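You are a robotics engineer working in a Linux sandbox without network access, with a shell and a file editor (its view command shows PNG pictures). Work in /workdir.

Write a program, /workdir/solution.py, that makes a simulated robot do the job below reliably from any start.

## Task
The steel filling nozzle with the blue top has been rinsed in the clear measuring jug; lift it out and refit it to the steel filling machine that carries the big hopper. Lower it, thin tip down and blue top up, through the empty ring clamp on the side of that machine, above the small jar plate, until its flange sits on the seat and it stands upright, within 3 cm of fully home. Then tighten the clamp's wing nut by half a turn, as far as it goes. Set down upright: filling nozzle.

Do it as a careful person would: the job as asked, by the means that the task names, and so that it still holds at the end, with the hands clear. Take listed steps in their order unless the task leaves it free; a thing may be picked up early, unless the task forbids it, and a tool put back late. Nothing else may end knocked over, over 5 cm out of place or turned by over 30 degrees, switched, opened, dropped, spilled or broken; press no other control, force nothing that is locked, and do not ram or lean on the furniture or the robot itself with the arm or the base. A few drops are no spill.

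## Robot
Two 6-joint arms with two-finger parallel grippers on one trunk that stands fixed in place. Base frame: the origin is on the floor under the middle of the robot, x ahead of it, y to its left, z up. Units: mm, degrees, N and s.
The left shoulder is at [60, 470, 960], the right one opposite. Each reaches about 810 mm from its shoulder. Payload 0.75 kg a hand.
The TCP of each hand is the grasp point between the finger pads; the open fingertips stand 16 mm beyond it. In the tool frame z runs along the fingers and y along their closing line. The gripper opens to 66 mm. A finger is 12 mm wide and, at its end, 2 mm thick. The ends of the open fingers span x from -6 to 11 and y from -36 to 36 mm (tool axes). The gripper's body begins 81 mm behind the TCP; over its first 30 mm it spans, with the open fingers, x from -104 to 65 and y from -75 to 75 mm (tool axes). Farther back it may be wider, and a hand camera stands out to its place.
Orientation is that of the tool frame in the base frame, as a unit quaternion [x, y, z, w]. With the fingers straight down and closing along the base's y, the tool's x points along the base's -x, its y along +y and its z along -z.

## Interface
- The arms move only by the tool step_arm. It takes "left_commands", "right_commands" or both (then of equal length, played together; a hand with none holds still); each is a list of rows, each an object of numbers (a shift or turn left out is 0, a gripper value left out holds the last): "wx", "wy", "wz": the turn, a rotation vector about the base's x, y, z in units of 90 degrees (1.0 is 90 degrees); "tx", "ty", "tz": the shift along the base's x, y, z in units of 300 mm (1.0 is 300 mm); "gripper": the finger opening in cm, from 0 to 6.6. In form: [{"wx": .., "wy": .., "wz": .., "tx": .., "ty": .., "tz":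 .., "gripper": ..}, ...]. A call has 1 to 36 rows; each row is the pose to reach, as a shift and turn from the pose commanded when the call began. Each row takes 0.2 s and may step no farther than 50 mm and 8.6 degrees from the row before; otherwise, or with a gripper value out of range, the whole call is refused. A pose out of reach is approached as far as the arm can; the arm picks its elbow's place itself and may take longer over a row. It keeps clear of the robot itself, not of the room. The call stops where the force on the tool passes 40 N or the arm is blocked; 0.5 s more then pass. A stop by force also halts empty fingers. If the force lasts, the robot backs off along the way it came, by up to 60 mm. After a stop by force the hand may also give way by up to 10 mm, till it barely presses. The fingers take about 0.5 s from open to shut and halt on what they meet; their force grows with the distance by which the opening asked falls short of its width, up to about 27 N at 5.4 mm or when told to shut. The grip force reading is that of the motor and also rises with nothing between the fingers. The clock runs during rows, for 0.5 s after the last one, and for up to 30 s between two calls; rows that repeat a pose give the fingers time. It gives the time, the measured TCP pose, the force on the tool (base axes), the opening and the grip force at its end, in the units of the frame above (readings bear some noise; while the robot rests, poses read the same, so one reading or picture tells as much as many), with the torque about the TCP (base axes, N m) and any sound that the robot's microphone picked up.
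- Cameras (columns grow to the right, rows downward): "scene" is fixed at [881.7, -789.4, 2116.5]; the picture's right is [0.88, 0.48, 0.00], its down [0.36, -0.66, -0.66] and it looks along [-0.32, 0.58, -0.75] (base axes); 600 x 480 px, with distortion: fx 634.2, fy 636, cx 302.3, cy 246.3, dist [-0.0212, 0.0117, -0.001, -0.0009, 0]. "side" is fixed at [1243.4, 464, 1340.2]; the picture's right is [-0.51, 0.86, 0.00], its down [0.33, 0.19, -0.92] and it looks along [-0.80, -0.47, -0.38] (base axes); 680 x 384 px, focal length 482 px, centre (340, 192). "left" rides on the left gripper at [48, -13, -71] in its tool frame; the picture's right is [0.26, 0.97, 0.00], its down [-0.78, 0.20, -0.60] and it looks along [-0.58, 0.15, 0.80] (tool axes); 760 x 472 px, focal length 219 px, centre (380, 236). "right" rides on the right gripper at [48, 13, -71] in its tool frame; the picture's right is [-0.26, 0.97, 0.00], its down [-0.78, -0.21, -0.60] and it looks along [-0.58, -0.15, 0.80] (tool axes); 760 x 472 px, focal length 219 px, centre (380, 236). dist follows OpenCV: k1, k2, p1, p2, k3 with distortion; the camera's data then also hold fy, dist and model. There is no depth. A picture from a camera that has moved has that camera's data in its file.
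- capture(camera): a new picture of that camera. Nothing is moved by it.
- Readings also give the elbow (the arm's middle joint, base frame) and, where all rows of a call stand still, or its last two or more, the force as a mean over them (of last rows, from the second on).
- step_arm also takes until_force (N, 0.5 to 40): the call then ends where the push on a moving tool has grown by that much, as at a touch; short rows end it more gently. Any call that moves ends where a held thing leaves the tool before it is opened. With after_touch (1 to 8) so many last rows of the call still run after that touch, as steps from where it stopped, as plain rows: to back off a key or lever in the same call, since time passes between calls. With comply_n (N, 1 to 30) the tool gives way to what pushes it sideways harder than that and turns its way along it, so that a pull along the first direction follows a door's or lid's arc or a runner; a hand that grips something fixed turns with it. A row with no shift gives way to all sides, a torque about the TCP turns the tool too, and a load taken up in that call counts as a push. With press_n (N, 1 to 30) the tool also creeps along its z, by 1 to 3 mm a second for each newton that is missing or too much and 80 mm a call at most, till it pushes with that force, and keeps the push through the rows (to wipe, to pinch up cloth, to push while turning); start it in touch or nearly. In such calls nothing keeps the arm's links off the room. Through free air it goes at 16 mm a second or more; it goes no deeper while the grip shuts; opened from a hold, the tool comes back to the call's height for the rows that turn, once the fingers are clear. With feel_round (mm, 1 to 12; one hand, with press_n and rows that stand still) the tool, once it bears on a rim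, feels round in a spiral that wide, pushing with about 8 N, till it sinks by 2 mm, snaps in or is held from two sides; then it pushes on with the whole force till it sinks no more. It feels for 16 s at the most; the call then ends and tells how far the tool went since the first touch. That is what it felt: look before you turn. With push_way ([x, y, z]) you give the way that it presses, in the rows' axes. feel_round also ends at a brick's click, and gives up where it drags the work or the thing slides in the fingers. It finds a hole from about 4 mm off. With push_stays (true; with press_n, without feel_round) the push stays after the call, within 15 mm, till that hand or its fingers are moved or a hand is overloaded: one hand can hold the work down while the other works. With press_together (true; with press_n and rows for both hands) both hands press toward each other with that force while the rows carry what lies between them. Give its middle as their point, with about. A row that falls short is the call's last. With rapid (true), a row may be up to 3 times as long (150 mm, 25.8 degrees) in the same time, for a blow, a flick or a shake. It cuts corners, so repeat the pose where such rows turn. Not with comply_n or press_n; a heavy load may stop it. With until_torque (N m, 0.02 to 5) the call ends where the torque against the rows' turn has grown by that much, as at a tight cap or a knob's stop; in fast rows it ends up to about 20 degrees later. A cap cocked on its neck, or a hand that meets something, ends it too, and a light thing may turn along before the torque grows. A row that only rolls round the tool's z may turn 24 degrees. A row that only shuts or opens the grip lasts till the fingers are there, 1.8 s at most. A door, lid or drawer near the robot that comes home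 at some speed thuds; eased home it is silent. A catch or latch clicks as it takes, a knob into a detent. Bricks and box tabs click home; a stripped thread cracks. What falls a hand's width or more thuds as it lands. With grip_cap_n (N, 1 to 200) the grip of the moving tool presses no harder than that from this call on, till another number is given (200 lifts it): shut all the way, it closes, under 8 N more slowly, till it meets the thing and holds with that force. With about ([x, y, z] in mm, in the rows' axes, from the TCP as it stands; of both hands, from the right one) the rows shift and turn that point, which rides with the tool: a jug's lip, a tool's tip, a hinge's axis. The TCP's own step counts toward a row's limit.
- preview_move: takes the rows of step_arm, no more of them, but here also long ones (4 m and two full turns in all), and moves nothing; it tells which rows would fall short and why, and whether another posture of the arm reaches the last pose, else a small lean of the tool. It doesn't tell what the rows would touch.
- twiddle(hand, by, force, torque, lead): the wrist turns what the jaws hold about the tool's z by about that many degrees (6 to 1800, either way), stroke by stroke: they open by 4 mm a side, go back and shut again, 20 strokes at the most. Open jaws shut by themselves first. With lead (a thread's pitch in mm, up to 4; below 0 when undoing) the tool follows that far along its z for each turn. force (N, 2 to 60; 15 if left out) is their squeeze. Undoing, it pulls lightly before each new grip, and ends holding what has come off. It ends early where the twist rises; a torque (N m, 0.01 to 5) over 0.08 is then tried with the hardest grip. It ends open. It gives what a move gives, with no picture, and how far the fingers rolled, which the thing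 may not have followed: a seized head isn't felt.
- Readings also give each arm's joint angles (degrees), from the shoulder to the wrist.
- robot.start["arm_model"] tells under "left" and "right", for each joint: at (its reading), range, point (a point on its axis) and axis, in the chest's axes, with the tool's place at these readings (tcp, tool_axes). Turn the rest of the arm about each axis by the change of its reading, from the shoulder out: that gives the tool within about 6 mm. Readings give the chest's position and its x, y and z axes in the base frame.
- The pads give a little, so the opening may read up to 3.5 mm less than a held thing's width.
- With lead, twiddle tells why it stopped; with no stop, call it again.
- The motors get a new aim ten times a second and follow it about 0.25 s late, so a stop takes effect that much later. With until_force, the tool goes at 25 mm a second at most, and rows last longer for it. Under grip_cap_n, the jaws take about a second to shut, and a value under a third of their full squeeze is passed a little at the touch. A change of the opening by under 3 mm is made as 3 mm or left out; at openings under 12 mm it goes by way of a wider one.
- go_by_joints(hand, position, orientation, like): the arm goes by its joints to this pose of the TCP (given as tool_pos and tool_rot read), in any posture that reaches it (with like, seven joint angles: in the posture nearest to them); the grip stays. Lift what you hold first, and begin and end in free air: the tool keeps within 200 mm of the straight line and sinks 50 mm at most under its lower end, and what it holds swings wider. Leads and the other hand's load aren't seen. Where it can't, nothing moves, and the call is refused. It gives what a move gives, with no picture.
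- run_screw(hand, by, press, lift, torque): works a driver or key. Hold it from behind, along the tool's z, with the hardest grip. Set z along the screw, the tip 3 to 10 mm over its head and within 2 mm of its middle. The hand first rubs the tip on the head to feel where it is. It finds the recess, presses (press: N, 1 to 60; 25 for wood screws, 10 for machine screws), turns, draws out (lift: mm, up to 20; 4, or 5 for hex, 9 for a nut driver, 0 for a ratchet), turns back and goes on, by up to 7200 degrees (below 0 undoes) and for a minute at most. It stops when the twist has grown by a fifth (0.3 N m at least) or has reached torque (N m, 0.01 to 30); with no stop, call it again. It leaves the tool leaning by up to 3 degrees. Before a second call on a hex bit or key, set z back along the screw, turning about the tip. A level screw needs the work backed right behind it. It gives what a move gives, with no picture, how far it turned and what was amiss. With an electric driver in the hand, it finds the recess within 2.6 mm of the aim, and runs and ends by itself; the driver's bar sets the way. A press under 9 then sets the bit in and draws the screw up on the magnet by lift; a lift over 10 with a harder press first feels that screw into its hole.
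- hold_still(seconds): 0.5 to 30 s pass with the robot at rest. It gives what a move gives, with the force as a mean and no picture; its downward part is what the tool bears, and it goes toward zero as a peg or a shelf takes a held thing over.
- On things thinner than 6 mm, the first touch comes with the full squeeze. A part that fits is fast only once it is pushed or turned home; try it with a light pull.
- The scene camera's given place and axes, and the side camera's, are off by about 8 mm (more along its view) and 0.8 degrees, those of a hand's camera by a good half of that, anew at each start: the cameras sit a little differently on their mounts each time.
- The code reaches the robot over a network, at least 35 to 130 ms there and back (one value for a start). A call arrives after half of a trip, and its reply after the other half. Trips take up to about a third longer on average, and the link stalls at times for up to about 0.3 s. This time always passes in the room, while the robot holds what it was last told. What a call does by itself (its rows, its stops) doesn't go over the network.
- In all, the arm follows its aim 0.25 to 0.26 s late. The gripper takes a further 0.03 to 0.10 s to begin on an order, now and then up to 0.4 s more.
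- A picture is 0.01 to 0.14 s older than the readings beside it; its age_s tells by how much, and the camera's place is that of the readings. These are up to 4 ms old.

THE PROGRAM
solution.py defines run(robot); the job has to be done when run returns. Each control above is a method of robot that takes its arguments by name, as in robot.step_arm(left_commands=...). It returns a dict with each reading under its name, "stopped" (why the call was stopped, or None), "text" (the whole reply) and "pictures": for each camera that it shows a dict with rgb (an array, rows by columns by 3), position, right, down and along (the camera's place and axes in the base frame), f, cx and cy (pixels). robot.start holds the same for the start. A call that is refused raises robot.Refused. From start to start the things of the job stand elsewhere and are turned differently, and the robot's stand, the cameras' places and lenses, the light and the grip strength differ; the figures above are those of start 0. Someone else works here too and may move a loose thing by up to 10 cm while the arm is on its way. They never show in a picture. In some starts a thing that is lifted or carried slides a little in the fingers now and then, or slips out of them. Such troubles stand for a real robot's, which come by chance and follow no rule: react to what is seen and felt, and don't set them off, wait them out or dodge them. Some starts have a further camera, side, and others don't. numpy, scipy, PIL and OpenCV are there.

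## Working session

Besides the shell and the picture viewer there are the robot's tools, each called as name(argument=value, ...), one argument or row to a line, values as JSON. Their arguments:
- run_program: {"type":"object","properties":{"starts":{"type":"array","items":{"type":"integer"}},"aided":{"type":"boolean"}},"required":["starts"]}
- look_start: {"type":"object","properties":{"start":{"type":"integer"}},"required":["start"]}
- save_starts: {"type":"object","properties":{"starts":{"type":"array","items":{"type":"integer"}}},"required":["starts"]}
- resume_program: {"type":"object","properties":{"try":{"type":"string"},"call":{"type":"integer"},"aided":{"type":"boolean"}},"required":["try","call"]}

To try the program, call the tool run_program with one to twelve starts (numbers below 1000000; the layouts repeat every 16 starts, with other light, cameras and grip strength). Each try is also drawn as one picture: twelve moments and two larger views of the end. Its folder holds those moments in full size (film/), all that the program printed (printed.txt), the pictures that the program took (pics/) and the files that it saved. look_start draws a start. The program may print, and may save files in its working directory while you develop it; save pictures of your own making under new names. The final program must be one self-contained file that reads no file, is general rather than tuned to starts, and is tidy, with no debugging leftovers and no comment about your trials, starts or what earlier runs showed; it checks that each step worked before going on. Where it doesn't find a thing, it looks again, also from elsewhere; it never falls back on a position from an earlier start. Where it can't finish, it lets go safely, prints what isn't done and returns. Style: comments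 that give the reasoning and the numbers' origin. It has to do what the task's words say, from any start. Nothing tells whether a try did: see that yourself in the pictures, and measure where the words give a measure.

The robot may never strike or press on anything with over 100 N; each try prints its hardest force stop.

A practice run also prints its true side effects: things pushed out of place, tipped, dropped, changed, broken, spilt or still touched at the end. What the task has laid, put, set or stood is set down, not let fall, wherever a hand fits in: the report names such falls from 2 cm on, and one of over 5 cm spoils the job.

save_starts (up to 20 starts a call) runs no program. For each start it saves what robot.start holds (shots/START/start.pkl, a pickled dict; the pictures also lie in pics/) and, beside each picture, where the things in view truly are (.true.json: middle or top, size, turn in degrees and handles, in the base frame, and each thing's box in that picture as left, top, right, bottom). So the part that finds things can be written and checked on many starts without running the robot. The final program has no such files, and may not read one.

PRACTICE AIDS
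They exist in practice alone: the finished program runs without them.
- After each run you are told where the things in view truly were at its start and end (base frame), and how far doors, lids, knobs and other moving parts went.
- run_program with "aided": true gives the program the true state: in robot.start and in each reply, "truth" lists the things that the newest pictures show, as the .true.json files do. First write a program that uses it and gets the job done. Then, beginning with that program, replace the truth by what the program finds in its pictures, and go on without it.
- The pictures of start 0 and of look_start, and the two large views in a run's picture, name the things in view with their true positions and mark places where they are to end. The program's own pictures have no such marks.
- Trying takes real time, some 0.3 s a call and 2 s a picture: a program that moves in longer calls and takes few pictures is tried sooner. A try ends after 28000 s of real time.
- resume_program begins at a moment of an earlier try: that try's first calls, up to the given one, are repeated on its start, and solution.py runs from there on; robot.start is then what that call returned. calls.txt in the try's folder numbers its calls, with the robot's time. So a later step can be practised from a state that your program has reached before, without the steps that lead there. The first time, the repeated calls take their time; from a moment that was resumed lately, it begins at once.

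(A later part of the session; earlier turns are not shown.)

```bash
cd /workdir; cat build.sh; wc -l src/*.py; cat src/p3_job.py
```

```text
#!/bin/sh
cd /workdir; cat src/p1_vision.py src/p2_arm.py src/${1:-p3_job}.py src/dev.py > solution.py; python3 -c "import solution"
   98 src/dev.py
  458 src/p1_vision.py
  270 src/p2_arm.py
  422 src/p3_job.py
   51 src/x1.py
   64 src/x2.py
 1363 total


# ---------------------------------------------------------------- the job

GRIP_DEPTH = 41.0       # below the cap's top: the hand clears the jug's rim, and its camera still sees the cap
SEEN = 0.45             # of an outline; the right thing shows 0.55 to 0.85 of it, and look-alikes up to 0.35
OVERHEAD = 190.0        # a level hand this far over the ring clears the standing nozzle with all its parts
# The places that the TCP passes, as (back along the fingers, up), from the cap's top and from the ring.
WAY_AT_JUG = [(80, 130), (60, -GRIP_DEPTH), (0, -GRIP_DEPTH), (0, 40), (30, 120)]
WAY_AT_RING = [(90, OVERHEAD), (0, 210), (0, 90), (90, 90)]
# Points on the hand's underside and flanks, in the tool frame: fingers, body, housing and wrist.
HAND = np.array([[x, side * y, z] for side in (-1, 0, 1) for x, y, z in (
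    (-6, 30, 16), (-21, 36, -40), (-30, 45, -70), (-35, 75, -81), (-35, 75, -111), (35, 75, -81), (65, 30, -81),
    (-70, 35, -81), (-104, 35, -81), (-104, 35, -125), (-35, 35, -200))])


class Lost(Unfinished):
    """The nozzle has left the fingers."""


class Job:
    def __init__(self, robot):
        self.robot = robot
        self.room = find_room(View(robot.start['pictures']['scene']))
        self.arms = [Arm(robot, side, self.room) for side in ('left', 'right')]
        self.arm, self.bend = None, 1       # the arm that works, and the way its wrist is bent
        self.ring = self.ring_pin = None
        self.nozzle = None                  # as last seen
        self.held = None                    # the nozzle in the tool frame, while it is in the fingers
        self.jug = None                     # the middle of the jug's floor

    # ---- looking round

    def fixed_view(self, camera):
        view = View(self.robot.capture(camera=camera)['pictures'][camera])
        view.axes = turn(view_error(view, self.room, 2)[0]) @ view.axes
        return view

    def wide_views(self):
        """Views of the bench, as many as are asked for: the fixed cameras', then the hands' from high up."""
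        cameras = [name for name in ('scene', 'side') if name in self.robot.start['pictures']]
        for camera in cameras:
            yield self.fixed_view(camera)
        for arm in self.arms:
            self.stand_aside(arm)
        for camera in cameras:
            yield self.fixed_view(camera)
        for arm in self.arms:
            inward = -np.sign(arm.shoulder[1])
            for heading in (45, 10, -30):
                place = arm.shoulder + turn(UP * inward * (heading + 10)) @ [420, 0, 330]
                arm.travel(place, hand_pose(inward * (heading - 10), 10))
                yield arm.look()
            self.stand_aside(arm)

    def stand_aside(self, arm):
        """Takes a hand up and in front of its own shoulder, away from the work."""
        place, down = arm.shoulder + [240, 0, 200], hand_pose(0, 90, 180)
        if np.linalg.norm(arm.pos - place) > 30:
            arm.swing_to(arm.postures(place, down)[-1])

    def nozzle_in(self, view):
        """The nozzle standing on the bench within the arms' reach, from a wide view."""
        height = self.ring[2] + CAP_IN_JUG

        def likely(tops):
            return (np.abs(tops[..., 2] - height) < 80) & (tops[..., 0] > 100) & (tops[..., 0] < self.ring[0] + 150)

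        nozzle = find_nozzle(view, likely, UP, 4)
        if nozzle.seen > SEEN:      # from afar its height tells the distance better than its size does
            ray = nozzle.top - view.pos
            return Nozzle(view.pos + ray * (height - view.pos[2]) / ray[2], UP, nozzle.seen)

    def survey(self):
        """Finds the machine and the nozzle, chooses the arm, and makes sure of the ring from close by."""
        views = []
        for view in self.wide_views():
            views.append(view)
            self.ring, sure = find_machine(view, self.room)
            if sure < SEEN:
                continue
            self.nozzle = next(filter(None, map(self.nozzle_in, views)), None)
            if self.nozzle and self.choose_arm() and self.inspect_ring():
                self.jug = self.nozzle.tip
                return
        raise Unfinished('the ring clamp and the nozzle were not both found within one arm\'s reach')

    def heading_for(self, arm, bend, point, way):
        """How good the best heading of the level hand is for a way, and that heading.

        The hand comes as squarely from the front as the arm's comfort allows: the hopper is beside the ring.
        """
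        def merit(heading):
            axes = hand_pose(heading)
            ease = min(arm.ease(point - back * axes[:, 2] + up * UP, axes, bend) for back, up in way)
            return ease - abs(heading - bearing(self.room[:, 0])) / 200

        return max((merit(heading), heading) for heading in span(90, 2.0))

    def level_axes(self, point, way):
        return hand_pose(self.heading_for(self.arm, self.bend, point, way)[1])

    def choose_arm(self):
        def merit(choice):
            return min(self.heading_for(*choice, self.nozzle.top, WAY_AT_JUG)[0],
                       self.heading_for(*choice, self.ring, WAY_AT_RING)[0])

        self.arm, self.bend = max(((arm, bend) for arm in self.arms for bend in (1, -1)), key=merit)
        if merit((self.arm, self.bend)) < -0.5:
            return False
        idle = self.arms[self.arm is self.arms[0]]
        if min(np.linalg.norm((idle.pos - place)[:2]) for place in (self.nozzle.top, self.ring)) < 350:
            self.stand_aside(idle)
        return True

    def inspect_ring(self):
        arm, axes = self.arm, self.level_axes(self.ring, WAY_AT_RING)
        for back, aside in ((90, 0), (130, -30), (60, 20)):
            arm.travel(self.ring + OVERHEAD * UP - back * axes[:, 2] - aside * axes[:, 1], axes)
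            ring, seen = find_ring(arm.look(), self.room, self.ring, 45, 30)
            if seen > 0.55:
                self.ring, self.ring_pin = ring, arm.pin(ring)
                return True
        return False

    def see_nozzle(self, reach, lean, view=None):
        """Looks for the nozzle near where it was, with the hand's camera. True if it is there."""
        view, last = view or self.arm.look(), self.nozzle
        nozzle = find_nozzle(view, near(last.top, min(reach, 60)), last.axis, 5, last.top)
        if nozzle.seen < SEEN + 0.2:
            nozzle = max(nozzle, find_nozzle(view, near(last.top, reach), last.axis, lean), key=lambda n: n.seen)
        if nozzle.seen > SEEN:
            self.nozzle = nozzle
        return nozzle.seen > SEEN

    def rise(self):
        """Takes the hand straight up, over all that stands on the bench."""
        arm = self.arm
        arm.go(arm.pos + max(0, self.ring[2] + OVERHEAD - arm.pos[2]) * UP)

    def look_down_at_nozzle(self):
        """Finds the nozzle from above: first over where it was, then round about."""
        arm = self.arm
        for shift in ((0, 0), (-70, 0), (0, 150), (0, -150), (-120, 250), (-120, -250)):
            place = np.r_[self.nozzle.below_top(GRIP_DEPTH)[:2] + shift, self.ring[2] + CAP_IN_JUG]
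            merit, heading = self.heading_for(arm, self.bend, place, WAY_AT_JUG[:1])
            if merit > -0.3:
                axes = hand_pose(heading)
                arm.travel(place + WAY_AT_JUG[0][1] * UP - WAY_AT_JUG[0][0] * axes[:, 2], axes)
                if self.see_nozzle(450, 110):
                    return
        raise Unfinished('the nozzle is not to be seen')

    # ---- taking the nozzle

    def clearance(self, pos, axes):
        """How far the hand keeps from the jug, the bench and the machine's side."""
        points = pos + HAND @ axes.T
        from_jug, from_ring = points - self.jug, (points - self.ring) @ self.room
        return np.min([np.maximum(np.linalg.norm(from_jug[:, :2], axis=1) - JUG_RADIUS, from_jug[:, 2] - JUG_DEPTH),
                       from_ring[:, 2] - BENCH + 20 * (HAND[:, 2] > 0), np.maximum(-from_ring[:, 0] - 50, -from_ring[:, 1] - 70)])

    def grip_for_fallen(self):
        """The hand's axes for a nozzle that leans or lies, and the arm's angles above it.

        The fingers close square to it. In the jug they may slant along it, which keeps the housing off the rim.
        """
        arm, nozzle = self.arm, self.nozzle
        grip, lying = nozzle.below_top(GRIP_DEPTH), nozzle.lean > 50
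        choices = []
        for heading, slant in grid(span(180, 7.5)[1:], [0] if lying else [0, 8, 16, 24, 32]):
            axes = swing(UP, nozzle.axis) @ hand_pose(heading, slant)
            room = min(self.clearance(grip - back * axes[:, 2], axes) for back in (0, 30, 60))
            if room > 0 and (axes[2, 2] < -0.8 if lying else axes[2, 2] < 0.1):
                merit = min(room, 15) / 15 + min(arm.slack(grip, axes), 60) / 60 - slant / 100 - lying * axes[2, 2]
                choices.append((merit, heading, slant, axes))
        for *_, axes in sorted(choices, reverse=True):
            upright = swing(nozzle.axis, UP) @ axes
            way = [(grip - 60 * axes[:, 2], axes), (grip, axes),
                   (grip + 200 * UP, axes) if lying else (self.jug + (NOZZLE_LENGTH - GRIP_DEPTH) * UP, upright)]
            for first in arm.postures(np.r_[way[0][0][:2], self.ring[2] + OVERHEAD - 30], axes):
                path = [first]
                for pose in way:
                    path = path and arm.line_to(path[-1], *pose, line(0, 1, 8))
                    path = path and np.abs(np.array(path)[:, [3, 5]]).max() < 165 and path
                if path:
                    return axes, first
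        raise Unfinished('the fallen nozzle can\'t be reached')

    def approach(self):
        """Brings the open fingers round the nozzle. It is seen anew at each step, as the jug may be moved."""
        arm = self.arm
        for _ in range(5):
            self.look_down_at_nozzle()
            if self.nozzle.lean < 5:
                self.jug, axes = self.nozzle.tip, self.level_axes(self.nozzle.top, WAY_AT_JUG)
                arm.travel(self.nozzle.top + WAY_AT_JUG[0][1] * UP - WAY_AT_JUG[0][0] * axes[:, 2], axes)
            else:
                axes, angles = self.grip_for_fallen()
                arm.swing_to(angles)
            for back, within in ((60, 3), (0, [1.5, 1.5, 2])):
                before = self.nozzle
                arm.settle(before.below_top(GRIP_DEPTH) - back * axes[:, 2], axes, within)
                if not self.see_nozzle(160, 35) or np.linalg.norm(self.nozzle.top - before.top) > 6 + back / 4:
                    break
            else:
                return
            arm.go(arm.pos - (60 - back) * axes[:, 2])
            self.rise()
        raise Unfinished('the fingers could not be brought round the nozzle')

    def holding(self):
        return 18 < self.arm.opening < 36 and self.arm.grip_force > 5       # its body is 28 mm thick

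    def grip(self):
        arm = self.arm
        arm.fingers(0)
        self.held = self.nozzle.moved(-arm.axes.T @ arm.pos, arm.axes.T)
        arm.bear(True)
        self.see_held()

    def release(self):
        self.arm.fingers(36)
        self.arm.bear(False)
        self.held = None

    def back_off(self):
        arm = self.arm
        arm.fingers(66)
        arm.go(arm.pos - 80 * arm.axes[:, 2])

    def see_held(self):
        """Measures how the nozzle lies in the fingers, and gives the view."""
        arm = self.arm
        if not self.holding():      # the fingers may yet catch a nozzle that slides
            arm.fingers(0)
        self.nozzle = self.held.moved(arm.pos, arm.axes)
        if not self.holding():
            raise Lost('the nozzle slipped out of the fingers')
        view = arm.look()
        if self.see_nozzle(120, 35, view):
            self.held = self.nozzle.moved(-arm.axes.T @ arm.pos, arm.axes.T)
        return view

    def tip_at(self, place, axes, lean=10.0):
        """The hand's pose that has the held nozzle's tip at a place.

        The nozzle is upright, unless that stretches the arm, which then moves badly: each degree that it leans
        toward the hand, up to lean, brings the wrist 4.7 mm nearer.
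        """
        axes = swing(axes @ self.held.axis, UP) @ axes
        short = 45 - self.arm.slack(place - axes @ self.held.tip, axes)
        axes = turn(np.clip(short / 4.7, 0, lean) * unit(np.cross(axes[:, 2], UP))) @ axes
        return place - axes @ self.held.tip, axes

    def well_held(self):
        return self.held.top[0] > GRIP_DEPTH - 14 and angle_between(self.held.axis, [1, 0, 0]) < 7

    def stand_up(self):
        """Stands the held nozzle on the jug's floor and lets go; its flat tip keeps it up within 2 degrees."""
        arm = self.arm
        if self.nozzle.lean > 8:
            arm.go(arm.pos + 10 * UP, None, 25)
            arm.go(*self.tip_at(self.jug + 10 * UP, arm.axes, 0), 40)
            self.see_held()
        for _ in range(4):
            place = self.nozzle.tip if self.nozzle.tip[2] < self.jug[2] + 4 else self.jug
            arm.go(*self.tip_at(np.r_[place[:2], self.jug[2] - 3], arm.axes, 0), 25, False)
            self.see_held()
            if self.nozzle.lean < 1.2 and self.nozzle.tip[2] < self.jug[2] + 2:
                break
        self.release()

    def lift_from_bench(self):
        """Lifts a lying nozzle, and turns it upright near the shoulder, where its tip swings clear of all."""
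        arm = self.arm
        for height in (20, 60, 120):
            arm.go(arm.pos + height * UP, None, 50)
            self.see_held()
        heading = bearing(self.ring - arm.shoulder)
        place = arm.shoulder + turn(UP * heading) @ [400, 0, 300]
        arm.swing_to(arm.postures(place, hand_pose(heading + 15 * self.bend))[0])

    def pick(self):
        """Lifts the nozzle clear of the jug, slowly and by stages: the wet steel may slide."""
        arm = self.arm
        self.approach()
        for _ in range(8):
            self.grip()
            if self.nozzle.lean > 50:
                return self.lift_from_bench()
            axes, upright = arm.axes, self.nozzle.lean < 8
            for height in (15, 35, 60, 95, 135, 175):
                if not (upright and self.well_held()):
                    break
                arm.go(*self.tip_at(self.jug + height * UP, axes, height / 18), 25 if height < 80 else 50)
                self.see_held()
            else:
                return
            self.stand_up()
            if upright and self.see_nozzle(160, 35) and self.nozzle.lean < 5:
                arm.settle(self.nozzle.below_top(GRIP_DEPTH), self.level_axes(self.nozzle.top, WAY_AT_JUG), 2)
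                self.see_nozzle(60, 35)
            else:
                self.back_off()
                self.rise()
                self.approach()
        raise Unfinished('the nozzle keeps slipping')

    # ---- seating it

    def lower_to(self, place, axes, speed):
        """Lowers the tip to a place, and gives by how much it was held up."""
        self.arm.go(*self.tip_at(place, axes), speed, False)
        self.see_held()
        return self.nozzle.tip[2] - place[2]

    def insert(self):
        """Threads the tip through the seat's hole, which leaves it some 3 mm, and lowers the flange onto the clamp."""
        arm = self.arm
        self.ring = arm.unpin(self.ring_pin)
        axes, aim = self.level_axes(self.ring, WAY_AT_RING), np.zeros(3)
        arm.go(*self.tip_at(self.ring + 40 * UP - 70 * axes[:, 2], axes), 90)
        self.see_held()
        for _ in range(8):
            # Short steps in one direction: the joints' friction is then the same in the last, blind one.
            for height, within in ((36, 4), (19, 2.5), (5, 1.3)):
                arm.settle(*self.tip_at(self.ring + aim + height * UP, axes), [within, within, 7], self.held.tip, 30)
                ring, seen = find_ring(self.see_held(), self.room, self.ring, 12, 4)
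                if seen > SEEN:
                    self.ring = ring
            if all(self.lower_to(self.ring + height * UP + aim * (height > -30), axes, 25) < 9
                   for height in (-21, -50, -80)):
                break
            aim -= 0.4 * (self.nozzle.tip - self.ring) * [1, 1, 0]      # it sits on the hole's rim
        else:
            raise Unfinished('the tip does not enter the seat')
        for past in (4, 10, 16, 22):
            if self.lower_to(self.ring + (CAP_ON_RING - NOZZLE_LENGTH - past) * UP, axes, 15) > 4:
                break
        self.release()

    def seated(self):
        nozzle = find_nozzle(self.arm.look(), near(self.ring + CAP_AT_HOME * UP, 28), UP, 5, self.ring + CAP_ON_RING * UP)
        return nozzle.seen > SEEN and nozzle.lean < 5 and np.linalg.norm((nozzle.tip - self.ring)[:2]) < 15

    def refit(self):
        for _ in range(5):
            try:
                self.pick()
                self.insert()
            except Lost as why:
                print(f'{why}; looking for it.'.capitalize())
                self.release()
            self.back_off()
            if np.linalg.norm((self.nozzle.tip - self.ring)[:2]) < 100 and (self.seated() or self.seated()):
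                return
            self.rise()
        raise Unfinished('the nozzle does not stand home in the ring')

    # ---- the wing nut

    def nut_pose(self, back, roll):
        """The fingers point along the nut's axis, but for a little pitch that lifts the wrist over the jug."""
        axes = self.room @ hand_pose(0, 8, roll)
        return self.ring + self.room @ WING - back * axes[:, 2], axes

    def stroke(self, turned):
        """Takes the wing by its faces and turns it clockwise, as far as the wrist goes or till the nut's stop.

        Gives how far the nut has been turned then, and whether the stop was felt.
        """
        arm = self.arm
        # Two rolls suit the wing: the one that leaves the wrist more room is taken.
        choices = [(arm.roll_room(angles), roll, angles) for roll in (-90, 90)
                   for angles in arm.postures(*self.nut_pose(11, roll + turned))[:1]]
        choices = [choice for choice in choices if choice[0] < np.ptp(arm.limits[5]) - 12]
        if not choices:
            raise Unfinished('the wing nut is out of reach')
        room, roll, angles = max(choices)
        pos, axes = self.nut_pose(45 if turned else 90, roll + turned)
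        arm.swing_to(arm.inverse(pos + (0 if turned else 70) * UP, axes, angles)[0])
        arm.fingers(40)
        for back, within in ((50, 6), (32, 3), (11, 2)):
            arm.settle(*self.nut_pose(back, roll + turned), within)
        arm.fingers(0)
        tight = False
        for goal in [goal for goal in (60, 120, 170, 188, 196, 204, 212) if turned < goal < turned + room - 6]:
            if not 3 < arm.opening < 14:        # the wing is 6 mm thick, and lies a little askew in the fingers
                break
            pos, axes = self.nut_pose(9, roll + goal)
            arm.go(pos, axes, 150, False)
            # Free, the wrist trails by under half a degree; the stop holds it back by 2 or 3.
            turned, tight = goal, goal > 170 and turn_between(arm.axes, axes) @ axes[:, 2] > 1.5
            if tight:
                break
        arm.fingers(44)
        arm.go(*self.nut_pose(45, roll + turned - 15))
        return min(turned, 180), tight

    def tighten(self):
        turned = 0
        for _ in range(4):
            turned, tight = self.stroke(turned)
            if tight:
                break
        self.arm.go(self.arm.pos - 45 * self.room[:, 0] + 70 * UP)
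        if not tight:
            raise Unfinished('the wing nut\'s stop was not felt')
        if not (self.seated() or self.seated()):
            raise Unfinished('the nozzle no longer stands home in the ring')


def run(robot):
    job = Job(robot)
    try:
        job.survey()
        job.refit()
        job.tighten()
        print('Done.')
    except (Unfinished, robot.Refused) as why:
        print('Not finished:', why)
```

```bash
cd /workdir; cat src/p1_vision.py
```

```text
"""Lifts the filling nozzle out of the jug, seats it in the machine's ring clamp and tightens the wing nut.

The hand works level, with its camera on top: that camera then sees the nozzle, and the ring under it, between
the fingers. Things are measured by fitting their outlines to the edges in a picture. The room's upright and
level edges tell how the camera is truly turned, and from that the arm learns its joints' zero errors.
Units are mm and degrees, in the base frame.
"""
import cv2
import numpy as np
from scipy.spatial.transform import Rotation

UP = np.array([0.0, 0.0, 1.0])

# The sizes of the things are measured from close pictures of them.
NOZZLE_LENGTH = 232.0
CAP_RADIUS, CAP_HEIGHT = 14.3, 7.7
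# Places on the machine count from the ring's middle, at the height of the wing nut's axis; x is along that axis.
WING = np.array([-34.4, -48.3, 0.0])    # middle of the wing, a plate of 32 by 16 mm
HOPPER = np.array([100.0, 155.0, 0.0])  # the hopper's axis
BUTTON = np.array([-75.0, 160.0, -70.0])
RING_TOP, SEAT = 10.0, -4.0
BENCH = -175.0
JUG_RADIUS, JUG_DEPTH = 60.0, 141.0
CAP_IN_JUG = 61.0                       # the cap's top while the nozzle stands in the jug
CAP_AT_HOME = 124.0                     # and with the flange on the seat
CAP_ON_RING = 134.0                     # and with the flange on the ring's top


class Unfinished(Exception):
    """A step can't be done; the message says what is amiss."""


# ---------------------------------------------------------------- geometry

def unit(v):
    return v / np.linalg.norm(v, axis=-1, keepdims=True)


def turn(degrees):
    """The rotation matrix of a rotation vector."""
    return Rotation.from_rotvec(np.radians(degrees)).as_matrix()


def turn_between(old, new):
    """The rotation vector that takes one orientation to another."""
    return np.degrees(Rotation.from_matrix(new @ old.T).as_rotvec())


def angle_between(a, b):
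    return np.degrees(np.arccos(np.clip(np.sum(unit(a) * unit(b), -1), -1, 1)))


def swing(a, b):
    """The least rotation that takes direction a to direction b."""
    return turn(unit(np.cross(a, b) + 1e-12) * angle_between(a, b))


def bearing(v):
    return np.degrees(np.arctan2(v[1], v[0]))


def hand_pose(heading, pitch=0.0, roll=0.0):
    """Tool axes with the fingers along the heading, pitch below level; at roll 0 the camera is on top."""
    level = np.array([[0, 0, 1.0], [0, -1, 0], [1, 0, 0]])
    return Rotation.from_euler('ZYX', [heading, pitch, roll], degrees=True).as_matrix() @ level


def grid(*axes):
    return np.stack(np.meshgrid(*axes, indexing='ij'), -1).reshape(-1, len(axes))


def span(reach, step):
    return step * np.arange(-round(reach / step), round(reach / step) + 1)


def directions(middle, reach, step):
    """Directions spread evenly, step degrees apart, up to reach degrees from the middle one."""
    i = np.arange(max(1, int(2 * np.pi * (1 - np.cos(np.radians(reach))) / np.radians(step) ** 2)))
    z = 1 - i * np.radians(step) ** 2 / (2 * np.pi)
    around, r = i * np.pi * (3 - np.sqrt(5)), np.sqrt(1 - z * z)    # the golden angle
    return np.c_[r * np.cos(around), r * np.sin(around), z] @ swing(UP, middle).T


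# ---------------------------------------------------------------- pictures

class View:
    """A picture and its camera; the columns of axes are right, down and along."""

    def __init__(self, picture):
        self.pos = np.array(picture['position'], float)
        self.axes = Rotation.from_matrix(np.array([picture[k] for k in ('right', 'down', 'along')]).T).as_matrix()
        self.lens = np.array([[picture['f'], 0, picture['cx'] - 0.5],
                              [0, picture.get('fy', picture['f']), picture['cy'] - 0.5], [0, 0, 1]])
        self.dist = np.array(picture.get('dist', np.zeros(5)), float)
        self.rgb = np.asarray(picture['rgb'], np.float32)
        self.grey = cv2.cvtColor(self.rgb, cv2.COLOR_RGB2GRAY)

    def project(self, points):
        c = (points - self.pos) @ self.axes
        depth = np.maximum(c[..., 2], 1e-3)
        x, y = c[..., 0] / depth, c[..., 1] / depth
        if self.dist.any():
            k1, k2, p1, p2, k3 = self.dist
            r2 = np.minimum(x * x + y * y, 1.0)     # the lens model holds only within the picture
            g = 1 + r2 * (k1 + r2 * (k2 + r2 * k3))
            x, y = x * g + 2 * p1 * x * y + p2 * (r2 + 2 * x * x), y * g + 2 * p2 * x * y + p1 * (r2 + 2 * y * y)
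        return np.stack([x, y], -1) * self.lens.diagonal()[:2] + self.lens[:2, 2]

    def rays(self, pixels):
        pixels = np.asarray(pixels, float)
        xy = cv2.undistortPoints(pixels.reshape(-1, 1, 2), self.lens, self.dist).reshape(-1, 2)
        return (unit(np.c_[xy, np.ones(len(xy))]) @ self.axes.T).reshape(pixels.shape[:-1] + (3,))

    def share_of(self, channel):
        """How far a colour outshines the other two, as a share of it: the same in dim and bright light."""
        others = np.delete(self.rgb, channel, 2).max(2)
        return (self.rgb[..., channel] - others) / (self.rgb[..., channel] + 20)


def room_axes(view, guesses):
    """The room's three edge directions as this view has them, and the inverse covariance of that turn.

    Each straight edge spans a plane with the camera, and that plane holds one of the three directions.
    """
    found = cv2.createLineSegmentDetector().detect(view.grey.astype(np.uint8))[0]
    ends = np.zeros((0, 2, 2)) if found is None else found.reshape(-1, 2, 2)
    length = np.linalg.norm(ends[:, 0] - ends[:, 1], axis=1)
    # The black fingers' long edges would outvote the room's.
    column, row = np.clip(ends.mean(1), 0, np.array(view.grey.shape[::-1]) - 1).astype(int).T
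    darker_side = cv2.erode(cv2.blur(view.grey, (3, 3)), np.ones((5, 5)))[row, column]
    useful = (length > 14) & (darker_side > 0.45 * np.percentile(view.grey, 75))
    ends, length = ends[useful], length[useful]
    if len(ends) < 30:
        return guesses[len(guesses) // 2], np.eye(3) * 1e-6
    rays = view.rays(ends)
    normal = unit(np.cross(rays[:, 0], rays[:, 1]))
    noise = np.hypot(0.5 / length, 0.004)           # half a pixel over the edge's length, in radians
    votes = np.exp(-0.5 * (np.abs(normal @ guesses).min(2) / np.hypot(noise, 0.008)) ** 2) @ np.minimum(length, 80)
    axes = guesses[votes.argmax()]
    for i in range(12):
        which = np.abs(normal @ axes).argmin(1)
        miss = np.sum(normal * axes.T[which], 1)
        spread = np.hypot(noise, 0.008 * 0.6 ** i)
        weight = np.exp(-0.5 * (miss / (2 * spread)) ** 2) / spread ** 2
        slope = np.radians(np.cross(axes.T[which], normal))
        information = slope.T @ (slope * weight[:, None]) + np.eye(3) * 1e-2
        axes = turn(-np.linalg.solve(information, slope.T @ (weight * miss))) @ axes
    return axes, information


def find_room(view):
    """The room's axes, x being the one nearest to the robot's. The bench and the machine stand square in it."""
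    heading = bearing(room_axes(view, turn(grid(span(2, 1.0), span(2, 1.0), span(45, 1.0))))[0][:, 0])
    return turn(UP * heading * (abs(heading) > 3))      # a smaller turn is within the camera's own error


def view_error(view, room, doubt):
    """The turn, of up to doubt degrees, that sets a view right, and its covariance."""
    steps = span(doubt, 1.0)
    axes, information = room_axes(view, turn(grid(steps, steps, steps)) @ room)
    return turn_between(axes, room), np.linalg.inv(information)


# ---------------------------------------------------------------- outlines
# An outline is a list of (points, sign). With sign 1 the picture is brighter to the left of the line's way,
# with -1 to its right; steel mirrors its surroundings, so its edges have sign 0: either side may be brighter.
# The shapes take one pose or a whole array of poses.

def line(a, b, pieces):
    return np.linspace(np.asarray(a, float), np.asarray(b, float), pieces + 1)


class Round:
    """A turned part as seen from an eye. Angles count from the side that faces the eye, to the right."""

    def __init__(self, origin, axis, eye):
        origin, axis = np.broadcast_arrays(origin, axis)
        self.eye_height = np.sum((eye - origin) * axis, -1, keepdims=True)
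        across = eye - origin - self.eye_height * axis
        self.eye_distance = np.linalg.norm(across, axis=-1, keepdims=True)
        front = across / self.eye_distance
        self.origin = origin[..., None, :]
        self.frame = np.stack([front, np.cross(axis, front), axis], -2)

    def points(self, radius, height, angle):
        angle = np.radians(angle)
        local = np.broadcast_arrays(radius * np.cos(angle), radius * np.sin(angle), height)
        return self.origin + np.stack(local, -1) @ self.frame

    def arc(self, radius, height, first, last, pieces):
        return self.points(radius, height, line(first, last, pieces))

    def flanks(self, upper, lower, pieces, sign=0):
        """Both sides of the cone between two circles, each given as (radius, height)."""
        radius, height = line(upper, lower, pieces).T
        at_eye = upper[0] + (lower[0] - upper[0]) * (self.eye_height - upper[1]) / (lower[1] - upper[1])
        angle = np.degrees(np.arccos(np.clip(at_eye / self.eye_distance, -1, 1)))
        return [(self.points(radius, height, angle), sign), (self.points(radius, height, -angle)[..., ::-1, :], sign)]


def nozzle_outline(top, axis, eye):
    """top is the middle of the cap's top, and axis points from the tip to it."""
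    body = Round(top, axis, eye)
    crest = np.where(body.eye_height > 0, line(-100, -260, 16), line(-75, 75, 16))
    cap = [(body.points(CAP_RADIUS - 0.6, -0.3, crest), 1), (body.arc(CAP_RADIUS, -CAP_HEIGHT, 65, -65, 16), 1),
           *body.flanks((CAP_RADIUS, -2), (CAP_RADIUS, -7), 6, 1)]
    label = [(body.arc(14, -17.3, -65, 65, 16), -1), (body.arc(14, -42.6, -55, 55, 12), 1),
             *body.flanks((14, -11), (14, -42), 8)]
    flange = [(body.arc(25, -124.8, -125, 125, 50), 0), (body.arc(13.7, -120.8, -60, 60, 8), 0)]
    return cap + label + flange + body.flanks((13.7, -75), (13.7, -115), 10)


def ring_outline(ring, eye):
    clamp = Round(ring, UP, eye)
    return [(clamp.arc(20.2, RING_TOP, 0, 360, 44), 0), (clamp.arc(30.85, 9.1, 0, 360, 56), 0),
            (clamp.arc(30.85, -11.3, -55, 55, 20), 0), (clamp.arc(9.3, SEAT, 70, 290, 20), 0)]


def wing_outline(ring, room):
    """The wing's rim; it lies flat at both ends of its half turn."""
    sides = [line([-8, -14, 0], [-8, 14, 0], 14), line([-6, -16, 0], [6, -16, 0], 6), line([-6, 16, 0], [6, 16, 0], 6),
             line([8, -14, 0], [8, -6, 0], 4), line([8, 6, 0], [8, 14, 0], 4)]
    return [(ring[..., None, :] + (WING + side) @ room.T, 0) for side in sides]


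def machine_outline(ring, room, eye):
    hopper, clamp = Round(ring + room @ HOPPER, UP, eye), Round(ring, UP, eye)
    turned = [(hopper.arc(104, 246, -90, 90, 14), 0), *hopper.flanks((99.5, 236), (99.5, 139), 7),
              *hopper.flanks((99.5, 134), (29, 34), 7), (hopper.arc(16, 279, 0, 360, 6), 0),
              (clamp.arc(20, RING_TOP, 0, 360, 12), 0), (clamp.arc(30.6, 9.1, 0, 360, 12), 0)]
    housing = [line([-130, 92, -84], [180, 92, -84], 10), line([-130, 92, -84], [-130, 440, -84], 10)]
    jar_plate = [line([-58, 58, -171], [-58, -58, -171], 4), line([-58, -58, -171], [58, -58, -171], 4),
                 line([58, -58, -171], [58, 58, -171], 4)]
    jar_guide = [line([34, -24, -157], [34, 22, -157], 5), line([-24, 34, -157], [22, 34, -157], 5)]
    return turned + [(ring[..., None, :] + edge @ room.T, 0) for edge in housing + jar_plate + jar_guide]


def finger_outline(opening):
    """The fingers' inner edges and ends, in the tool frame."""
    edges = [line([-21.0, 5.2, -39.6], [-2.3, 0.2, 13.8], 30), line([-0.3, 0, 15.4], [6.4, 0, 15.4], 8),
             line([8.1, 2.8, 14.1], [13.2, 12.3, -9.6], 20)]
    return [((edge + [0, opening / 2, 0]) * [1, side, 1], side) for side in (-1, 1) for edge in edges]


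def trace(view, outline):
    """The middle of each piece of an outline in the picture, its normal there and its sign."""
    counts = np.array([points.shape[-2] for points, _ in outline])
    points = np.concatenate([points for points, _ in outline], -2)
    first = np.delete(np.arange(counts.sum()), counts.cumsum() - 1)
    pixels = view.project(points)
    a, b = pixels[..., first, :], pixels[..., first + 1, :]
    return (a + b) / 2, unit(b - a + 1e-9)[..., ::-1] * [1, -1], np.repeat([sign for _, sign in outline], counts - 1)


class Edges:
    """Matches outlines with the edges of an image. A step of `faint` grey levels a pixel counts half."""

    def __init__(self, view, image, faint):
        self.view, self.image, self.faint = view, image.astype(np.float32), faint
        smooth = cv2.GaussianBlur(self.image, (0, 0), 0.7)
        gx, gy = (cv2.Sobel(smooth, cv2.CV_32F, i, 1 - i, scale=0.125) for i in (1, 0))
        power = gx * gx + gy * gy + faint ** 2
        # The edges' direction, and the same at double angle, which has no sign.
        self.field = np.dstack([gx / np.sqrt(power), gy / np.sqrt(power), (gx * gx - gy * gy) / power,
                                2 * gx * gy / power])

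    def scores(self, shape, poses, blur):
        """How well the shape lies along edges, within about blur pixels, at each pose: 0 by chance, 1 at best."""
        field = cv2.GaussianBlur(self.field, (0, 0), blur)
        result = []
        for part in np.array_split(poses, len(poses) // 1000 + 1):
            pixels, normal, sign = trace(self.view, shape(part))
            seen = cv2.remap(field, pixels.astype(np.float32), None, cv2.INTER_LINEAR)
            nx, ny = normal[..., 0], normal[..., 1]
            unsigned = seen[..., 2] * (nx * nx - ny * ny) + seen[..., 3] * 2 * nx * ny
            result.append(np.where(sign == 0, unsigned, sign * (seen[..., 0] * nx + seen[..., 1] * ny)).mean(1))
        return np.concatenate(result)

    def nearest(self, pixels, normal, sign, reach):
        """The way along each normal to the best edge within reach, and a weight of 0 to 1 for its strength."""
        steps = span(reach + 2, 0.5)
        across = pixels[:, None] + steps[:, None] * normal[:, None]
        along = normal[:, None, ::-1] * [-1, 1]
        profile = np.mean([cv2.remap(self.image, (across + k * along).astype(np.float32), None, cv2.INTER_CUBIC,
                                     borderMode=cv2.BORDER_REPLICATE) for k in (-1, 0, 1)], 0)
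        slope = (profile[:, 4:] - profile[:, :-4]) / 2
        slope = np.where(sign[:, None] == 0, np.abs(slope), sign[:, None] * slope)
        before, here, after, steps = slope[:, :-2], slope[:, 1:-1], slope[:, 2:], steps[3:-3]
        peaks = (here > np.maximum(before, 0)) & (here >= after)
        merit = peaks * here / (np.abs(here) + 2 * self.faint) * np.exp(-(steps / reach) ** 2)
        best = np.arange(len(pixels)), merit.argmax(1)
        a, b, c = before[best], here[best], after[best]
        inside = np.all((pixels > 3) & (pixels < np.array(self.image.shape[::-1]) - 4), 1)
        weight = inside * peaks[best] * b * b / (b * b + self.faint ** 2)
        return np.where(weight > 0, steps[best[1]] + 0.25 * (a - c) / np.minimum(a - 2 * b + c, -1e-6), 0), weight

    def fit(self, shape, pose, spread, reach, expected=None):
        """Draws the shape onto the edges, from a pose that is up to reach pixels off.

        spread is how far each number may lie from the expected one. Gives the pose, and the share of the
        outline that lies on edges in the end.
        """
        pose, spread = np.array(pose, float), np.array(spread, float)
        expected = pose.copy() if expected is None else expected
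        nudge = spread * 1e-3
        for reach in np.linspace(reach, 2, 7):
            pixels, normal, sign = trace(self.view, shape(np.vstack([pose, pose + np.diag(nudge)])))
            miss, weight = self.nearest(pixels[0], normal[0], sign, reach)
            slope = np.sum((pixels[1:] - pixels[0]) * normal[0], -1).T / nudge
            step, noise = np.zeros(len(pose)), reach / 3
            for _ in range(5):      # pieces that are hidden, or lie on another edge, lose their say
                say = weight / (1 + ((miss - slope @ step) / noise) ** 2) ** 2 / noise ** 2
                step = np.linalg.solve(slope.T @ (slope * say[:, None]) + np.diag(spread ** -2),
                                       slope.T @ (say * miss) + (expected - pose) / spread ** 2)
            pose += step
        return pose, float(np.mean(weight * np.exp(-(miss - slope @ step) ** 2)))

    def search(self, shape, poses, spread, blur, keep=4, bonus=0.0, expected=None):
        """Fits the shape from the best few of the poses, and gives the best fit."""
        order = np.argsort(-self.scores(shape, poses, blur) - bonus)[:keep]
        return max((self.fit(shape, poses[i], spread, 2 * blur + 1, expected) for i in order), key=lambda f: f[1])


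# ---------------------------------------------------------------- finding things

class Nozzle:
    """A pose of the nozzle, and the share of its outline that was seen."""

    def __init__(self, top, axis, seen):
        self.top, self.axis, self.seen = top, axis, seen

    def below_top(self, depth):
        return self.top - depth * self.axis

    @property
    def tip(self):
        return self.below_top(NOZZLE_LENGTH)

    @property
    def lean(self):
        return angle_between(self.axis, UP)

    def moved(self, shift, rotation):
        return Nozzle(shift + rotation @ self.top, rotation @ self.axis, self.seen)


def cap_places(view, rim, axes, scales):
    """Where the cap's top lies, for each axis, if the rim of a blue patch is the cap's outline.

    The patch's width gives the distance, and its lower edge the height: glare may hide the upper edge.
    """
    rays = view.rays(rim)
    ahead = unit(rays.mean(0) - (axes @ rays.mean(0))[:, None] * axes)
    aside = np.cross(axes, ahead)
    around = np.arctan2(aside @ rays.T, ahead @ rays.T)
    middle = (around.max(1, keepdims=True) + around.min(1, keepdims=True)) / 2
    half = np.ptp(around, axis=1, keepdims=True) / 2 + 0.4 / view.lens[0, 0]    # the rim runs inside the edge
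    lowest = np.tan(np.arcsin(axes @ rays.T).min(1, keepdims=True))
    places = []
    for scale in scales:
        distance = scale * CAP_RADIUS / np.sin(half)
        places.append(view.pos + distance * (np.cos(middle) * ahead + np.sin(middle) * aside)
                      + ((distance - CAP_RADIUS) * lowest + CAP_HEIGHT) * axes)
    return np.concatenate(places), np.tile(axes, (len(scales), 1))


def blue_patches(view):
    """The rims of the blue patches that are solid enough to be the cap, each with its width in pixels."""
    blue = cv2.GaussianBlur(view.rgb[..., 2] - view.rgb[..., :2].max(2), (0, 0), 0.6)
    mask = cv2.GaussianBlur(view.share_of(2), (0, 0), 0.6) > 0.25           # the cap has 0.4 to 0.55
    _, labels, sizes, _ = cv2.connectedComponentsWithStats(mask.astype(np.uint8))
    for label in 1 + np.flatnonzero(sizes[1:, cv2.CC_STAT_AREA] > 12):
        patch = labels == label
        patch = (patch & (blue > 0.4 * np.median(blue[patch]))).astype(np.uint8)    # mirror images are dimmer
        thickness = int(cv2.distanceTransform(patch, cv2.DIST_L2, 3).max() * 0.4) * 2 + 1
        patch = cv2.morphologyEx(patch, cv2.MORPH_OPEN,     # cuts off blue things in the background
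                                 cv2.getStructuringElement(cv2.MORPH_ELLIPSE, (thickness, thickness)))
        for part in cv2.findContours(patch, cv2.RETR_EXTERNAL, cv2.CHAIN_APPROX_NONE)[0]:
            rim = cv2.convexHull(part)
            width = max(cv2.minAreaRect(rim)[1])
            if width >= 5 and cv2.contourArea(part) > max(8, 0.4 * cv2.contourArea(rim)):
                yield rim[:, 0], width


def find_nozzle(view, likely, axis, lean, top=None):
    """What looks most like the nozzle, with its top where likely() allows and its axis within lean degrees.

    It is sought at each blue patch, and from an expected top down along its axis, as after a slide.
    """
    blue = view.rgb[..., 2] - view.rgb[..., :2].mean(2)
    edges = Edges(view, view.grey - 1.5 * np.maximum(blue - 20, 0), 6.0)    # the cap is darker than all else

    def shape(pose):
        return nozzle_outline(pose[..., :3], unit(pose[..., 3:]), view.pos)

    starts = []
    for rim, width in blue_patches(view):
        # The flange is 4.5 cap widths from the top: steps that move it by about 5 px, or less.
        axes = directions(axis, lean, np.clip(80 / width, 1.5 + lean / 60, 5))
        starts.append((np.hstack(cap_places(view, rim, axes, 1 + span(1.5, 0.75) / width)), width))
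    if top is not None:
        starts.append((line(np.r_[top + 5 * axis, axis], np.r_[top - 50 * axis, axis], 55), 60))
    found = [Nozzle(top, axis, 0.0)]
    for poses, width in starts:
        poses = poses[likely(poses[:, :3])]
        if len(poses):
            pose, seen = edges.search(shape, poses, [20, 20, 20, 0.1, 0.1, 0.1], np.clip(width / 25, 1, 2.5),
                                      keep=4 + int(lean / 5))
            found.append(Nozzle(pose[:3], unit(pose[3:]), seen * likely(pose[:3])))
    return max(found, key=lambda nozzle: nozzle.seen)


def near(point, reach):
    return lambda places: np.linalg.norm(places - point, axis=-1) < reach


def find_machine(view, room):
    """The ring's place, from the whole machine's outline and its green button, and how sure that is."""
    edges = Edges(view, view.grey, 3.0)
    green = (view.share_of(1) > 0.2).astype(np.uint8)

    def shape(ring):
        return machine_outline(ring, room, view.pos)

    def button(rings, slack):
        pixels = view.project(rings + room @ BUTTON).astype(np.float32)[:, None]
        return cv2.remap(cv2.dilate(green, np.ones((slack, slack))), pixels, None, cv2.INTER_NEAREST)[:, 0]

    # Wherever an arm could reach the ring, and this camera could see it.
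    rings = grid(np.arange(340, 900, 18.0), np.arange(-900, 900, 18.0), np.arange(920, 1140, 24.0))
    rings = rings[np.all(np.abs(view.project(rings) - view.lens[:2, 2]) < view.lens[:2, 2], 1)][:32000]
    if not len(rings):
        return None, 0.0
    rings = rings[np.argsort(-edges.scores(shape, rings, 4.0) - 0.04 * button(rings, 11))[:40]]
    rings = (rings[:, None] + grid(*[span(12, 6.0)] * 3)).reshape(-1, 3)
    ring, seen = edges.search(shape, rings, [30] * 3, 1.5, bonus=0.08 * button(rings, 5))
    return ring, seen + 0.15 * button(ring[None], 5)[0]


def find_ring(view, room, guess, doubt, height_doubt):
    """The ring's place in a close view, and the share of its outline that was seen."""
    def shape(ring):
        return ring_outline(ring, view.pos) + wing_outline(ring, room)

    edges = Edges(view, view.grey, 4.0)
    step = np.linalg.norm(guess - view.pos) / view.lens[0, 0] * 3       # three pixels
    rings = guess + grid(span(doubt, step), span(doubt, step), span(height_doubt, step))
    return edges.search(shape, rings, [doubt, doubt, height_doubt / 3], 1.5, keep=6, expected=guess)


def find_camera_shift(view, opening):
    """How far a hand's camera sits from its given place, from the fingers in a view given in the tool frame."""
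    def shape(shift):
        return [(points - shift[..., None, :], sign) for points, sign in finger_outline(opening)]

    # On a log scale the black fingers stand out from a dim ground as well as from a bright one.
    edges = Edges(view, 60 * np.log(np.minimum(view.grey, 140) + 10), 8.0)
    return edges.search(shape, grid(*[span(14, 2.0)] * 3), [10] * 3, 3.0)
```

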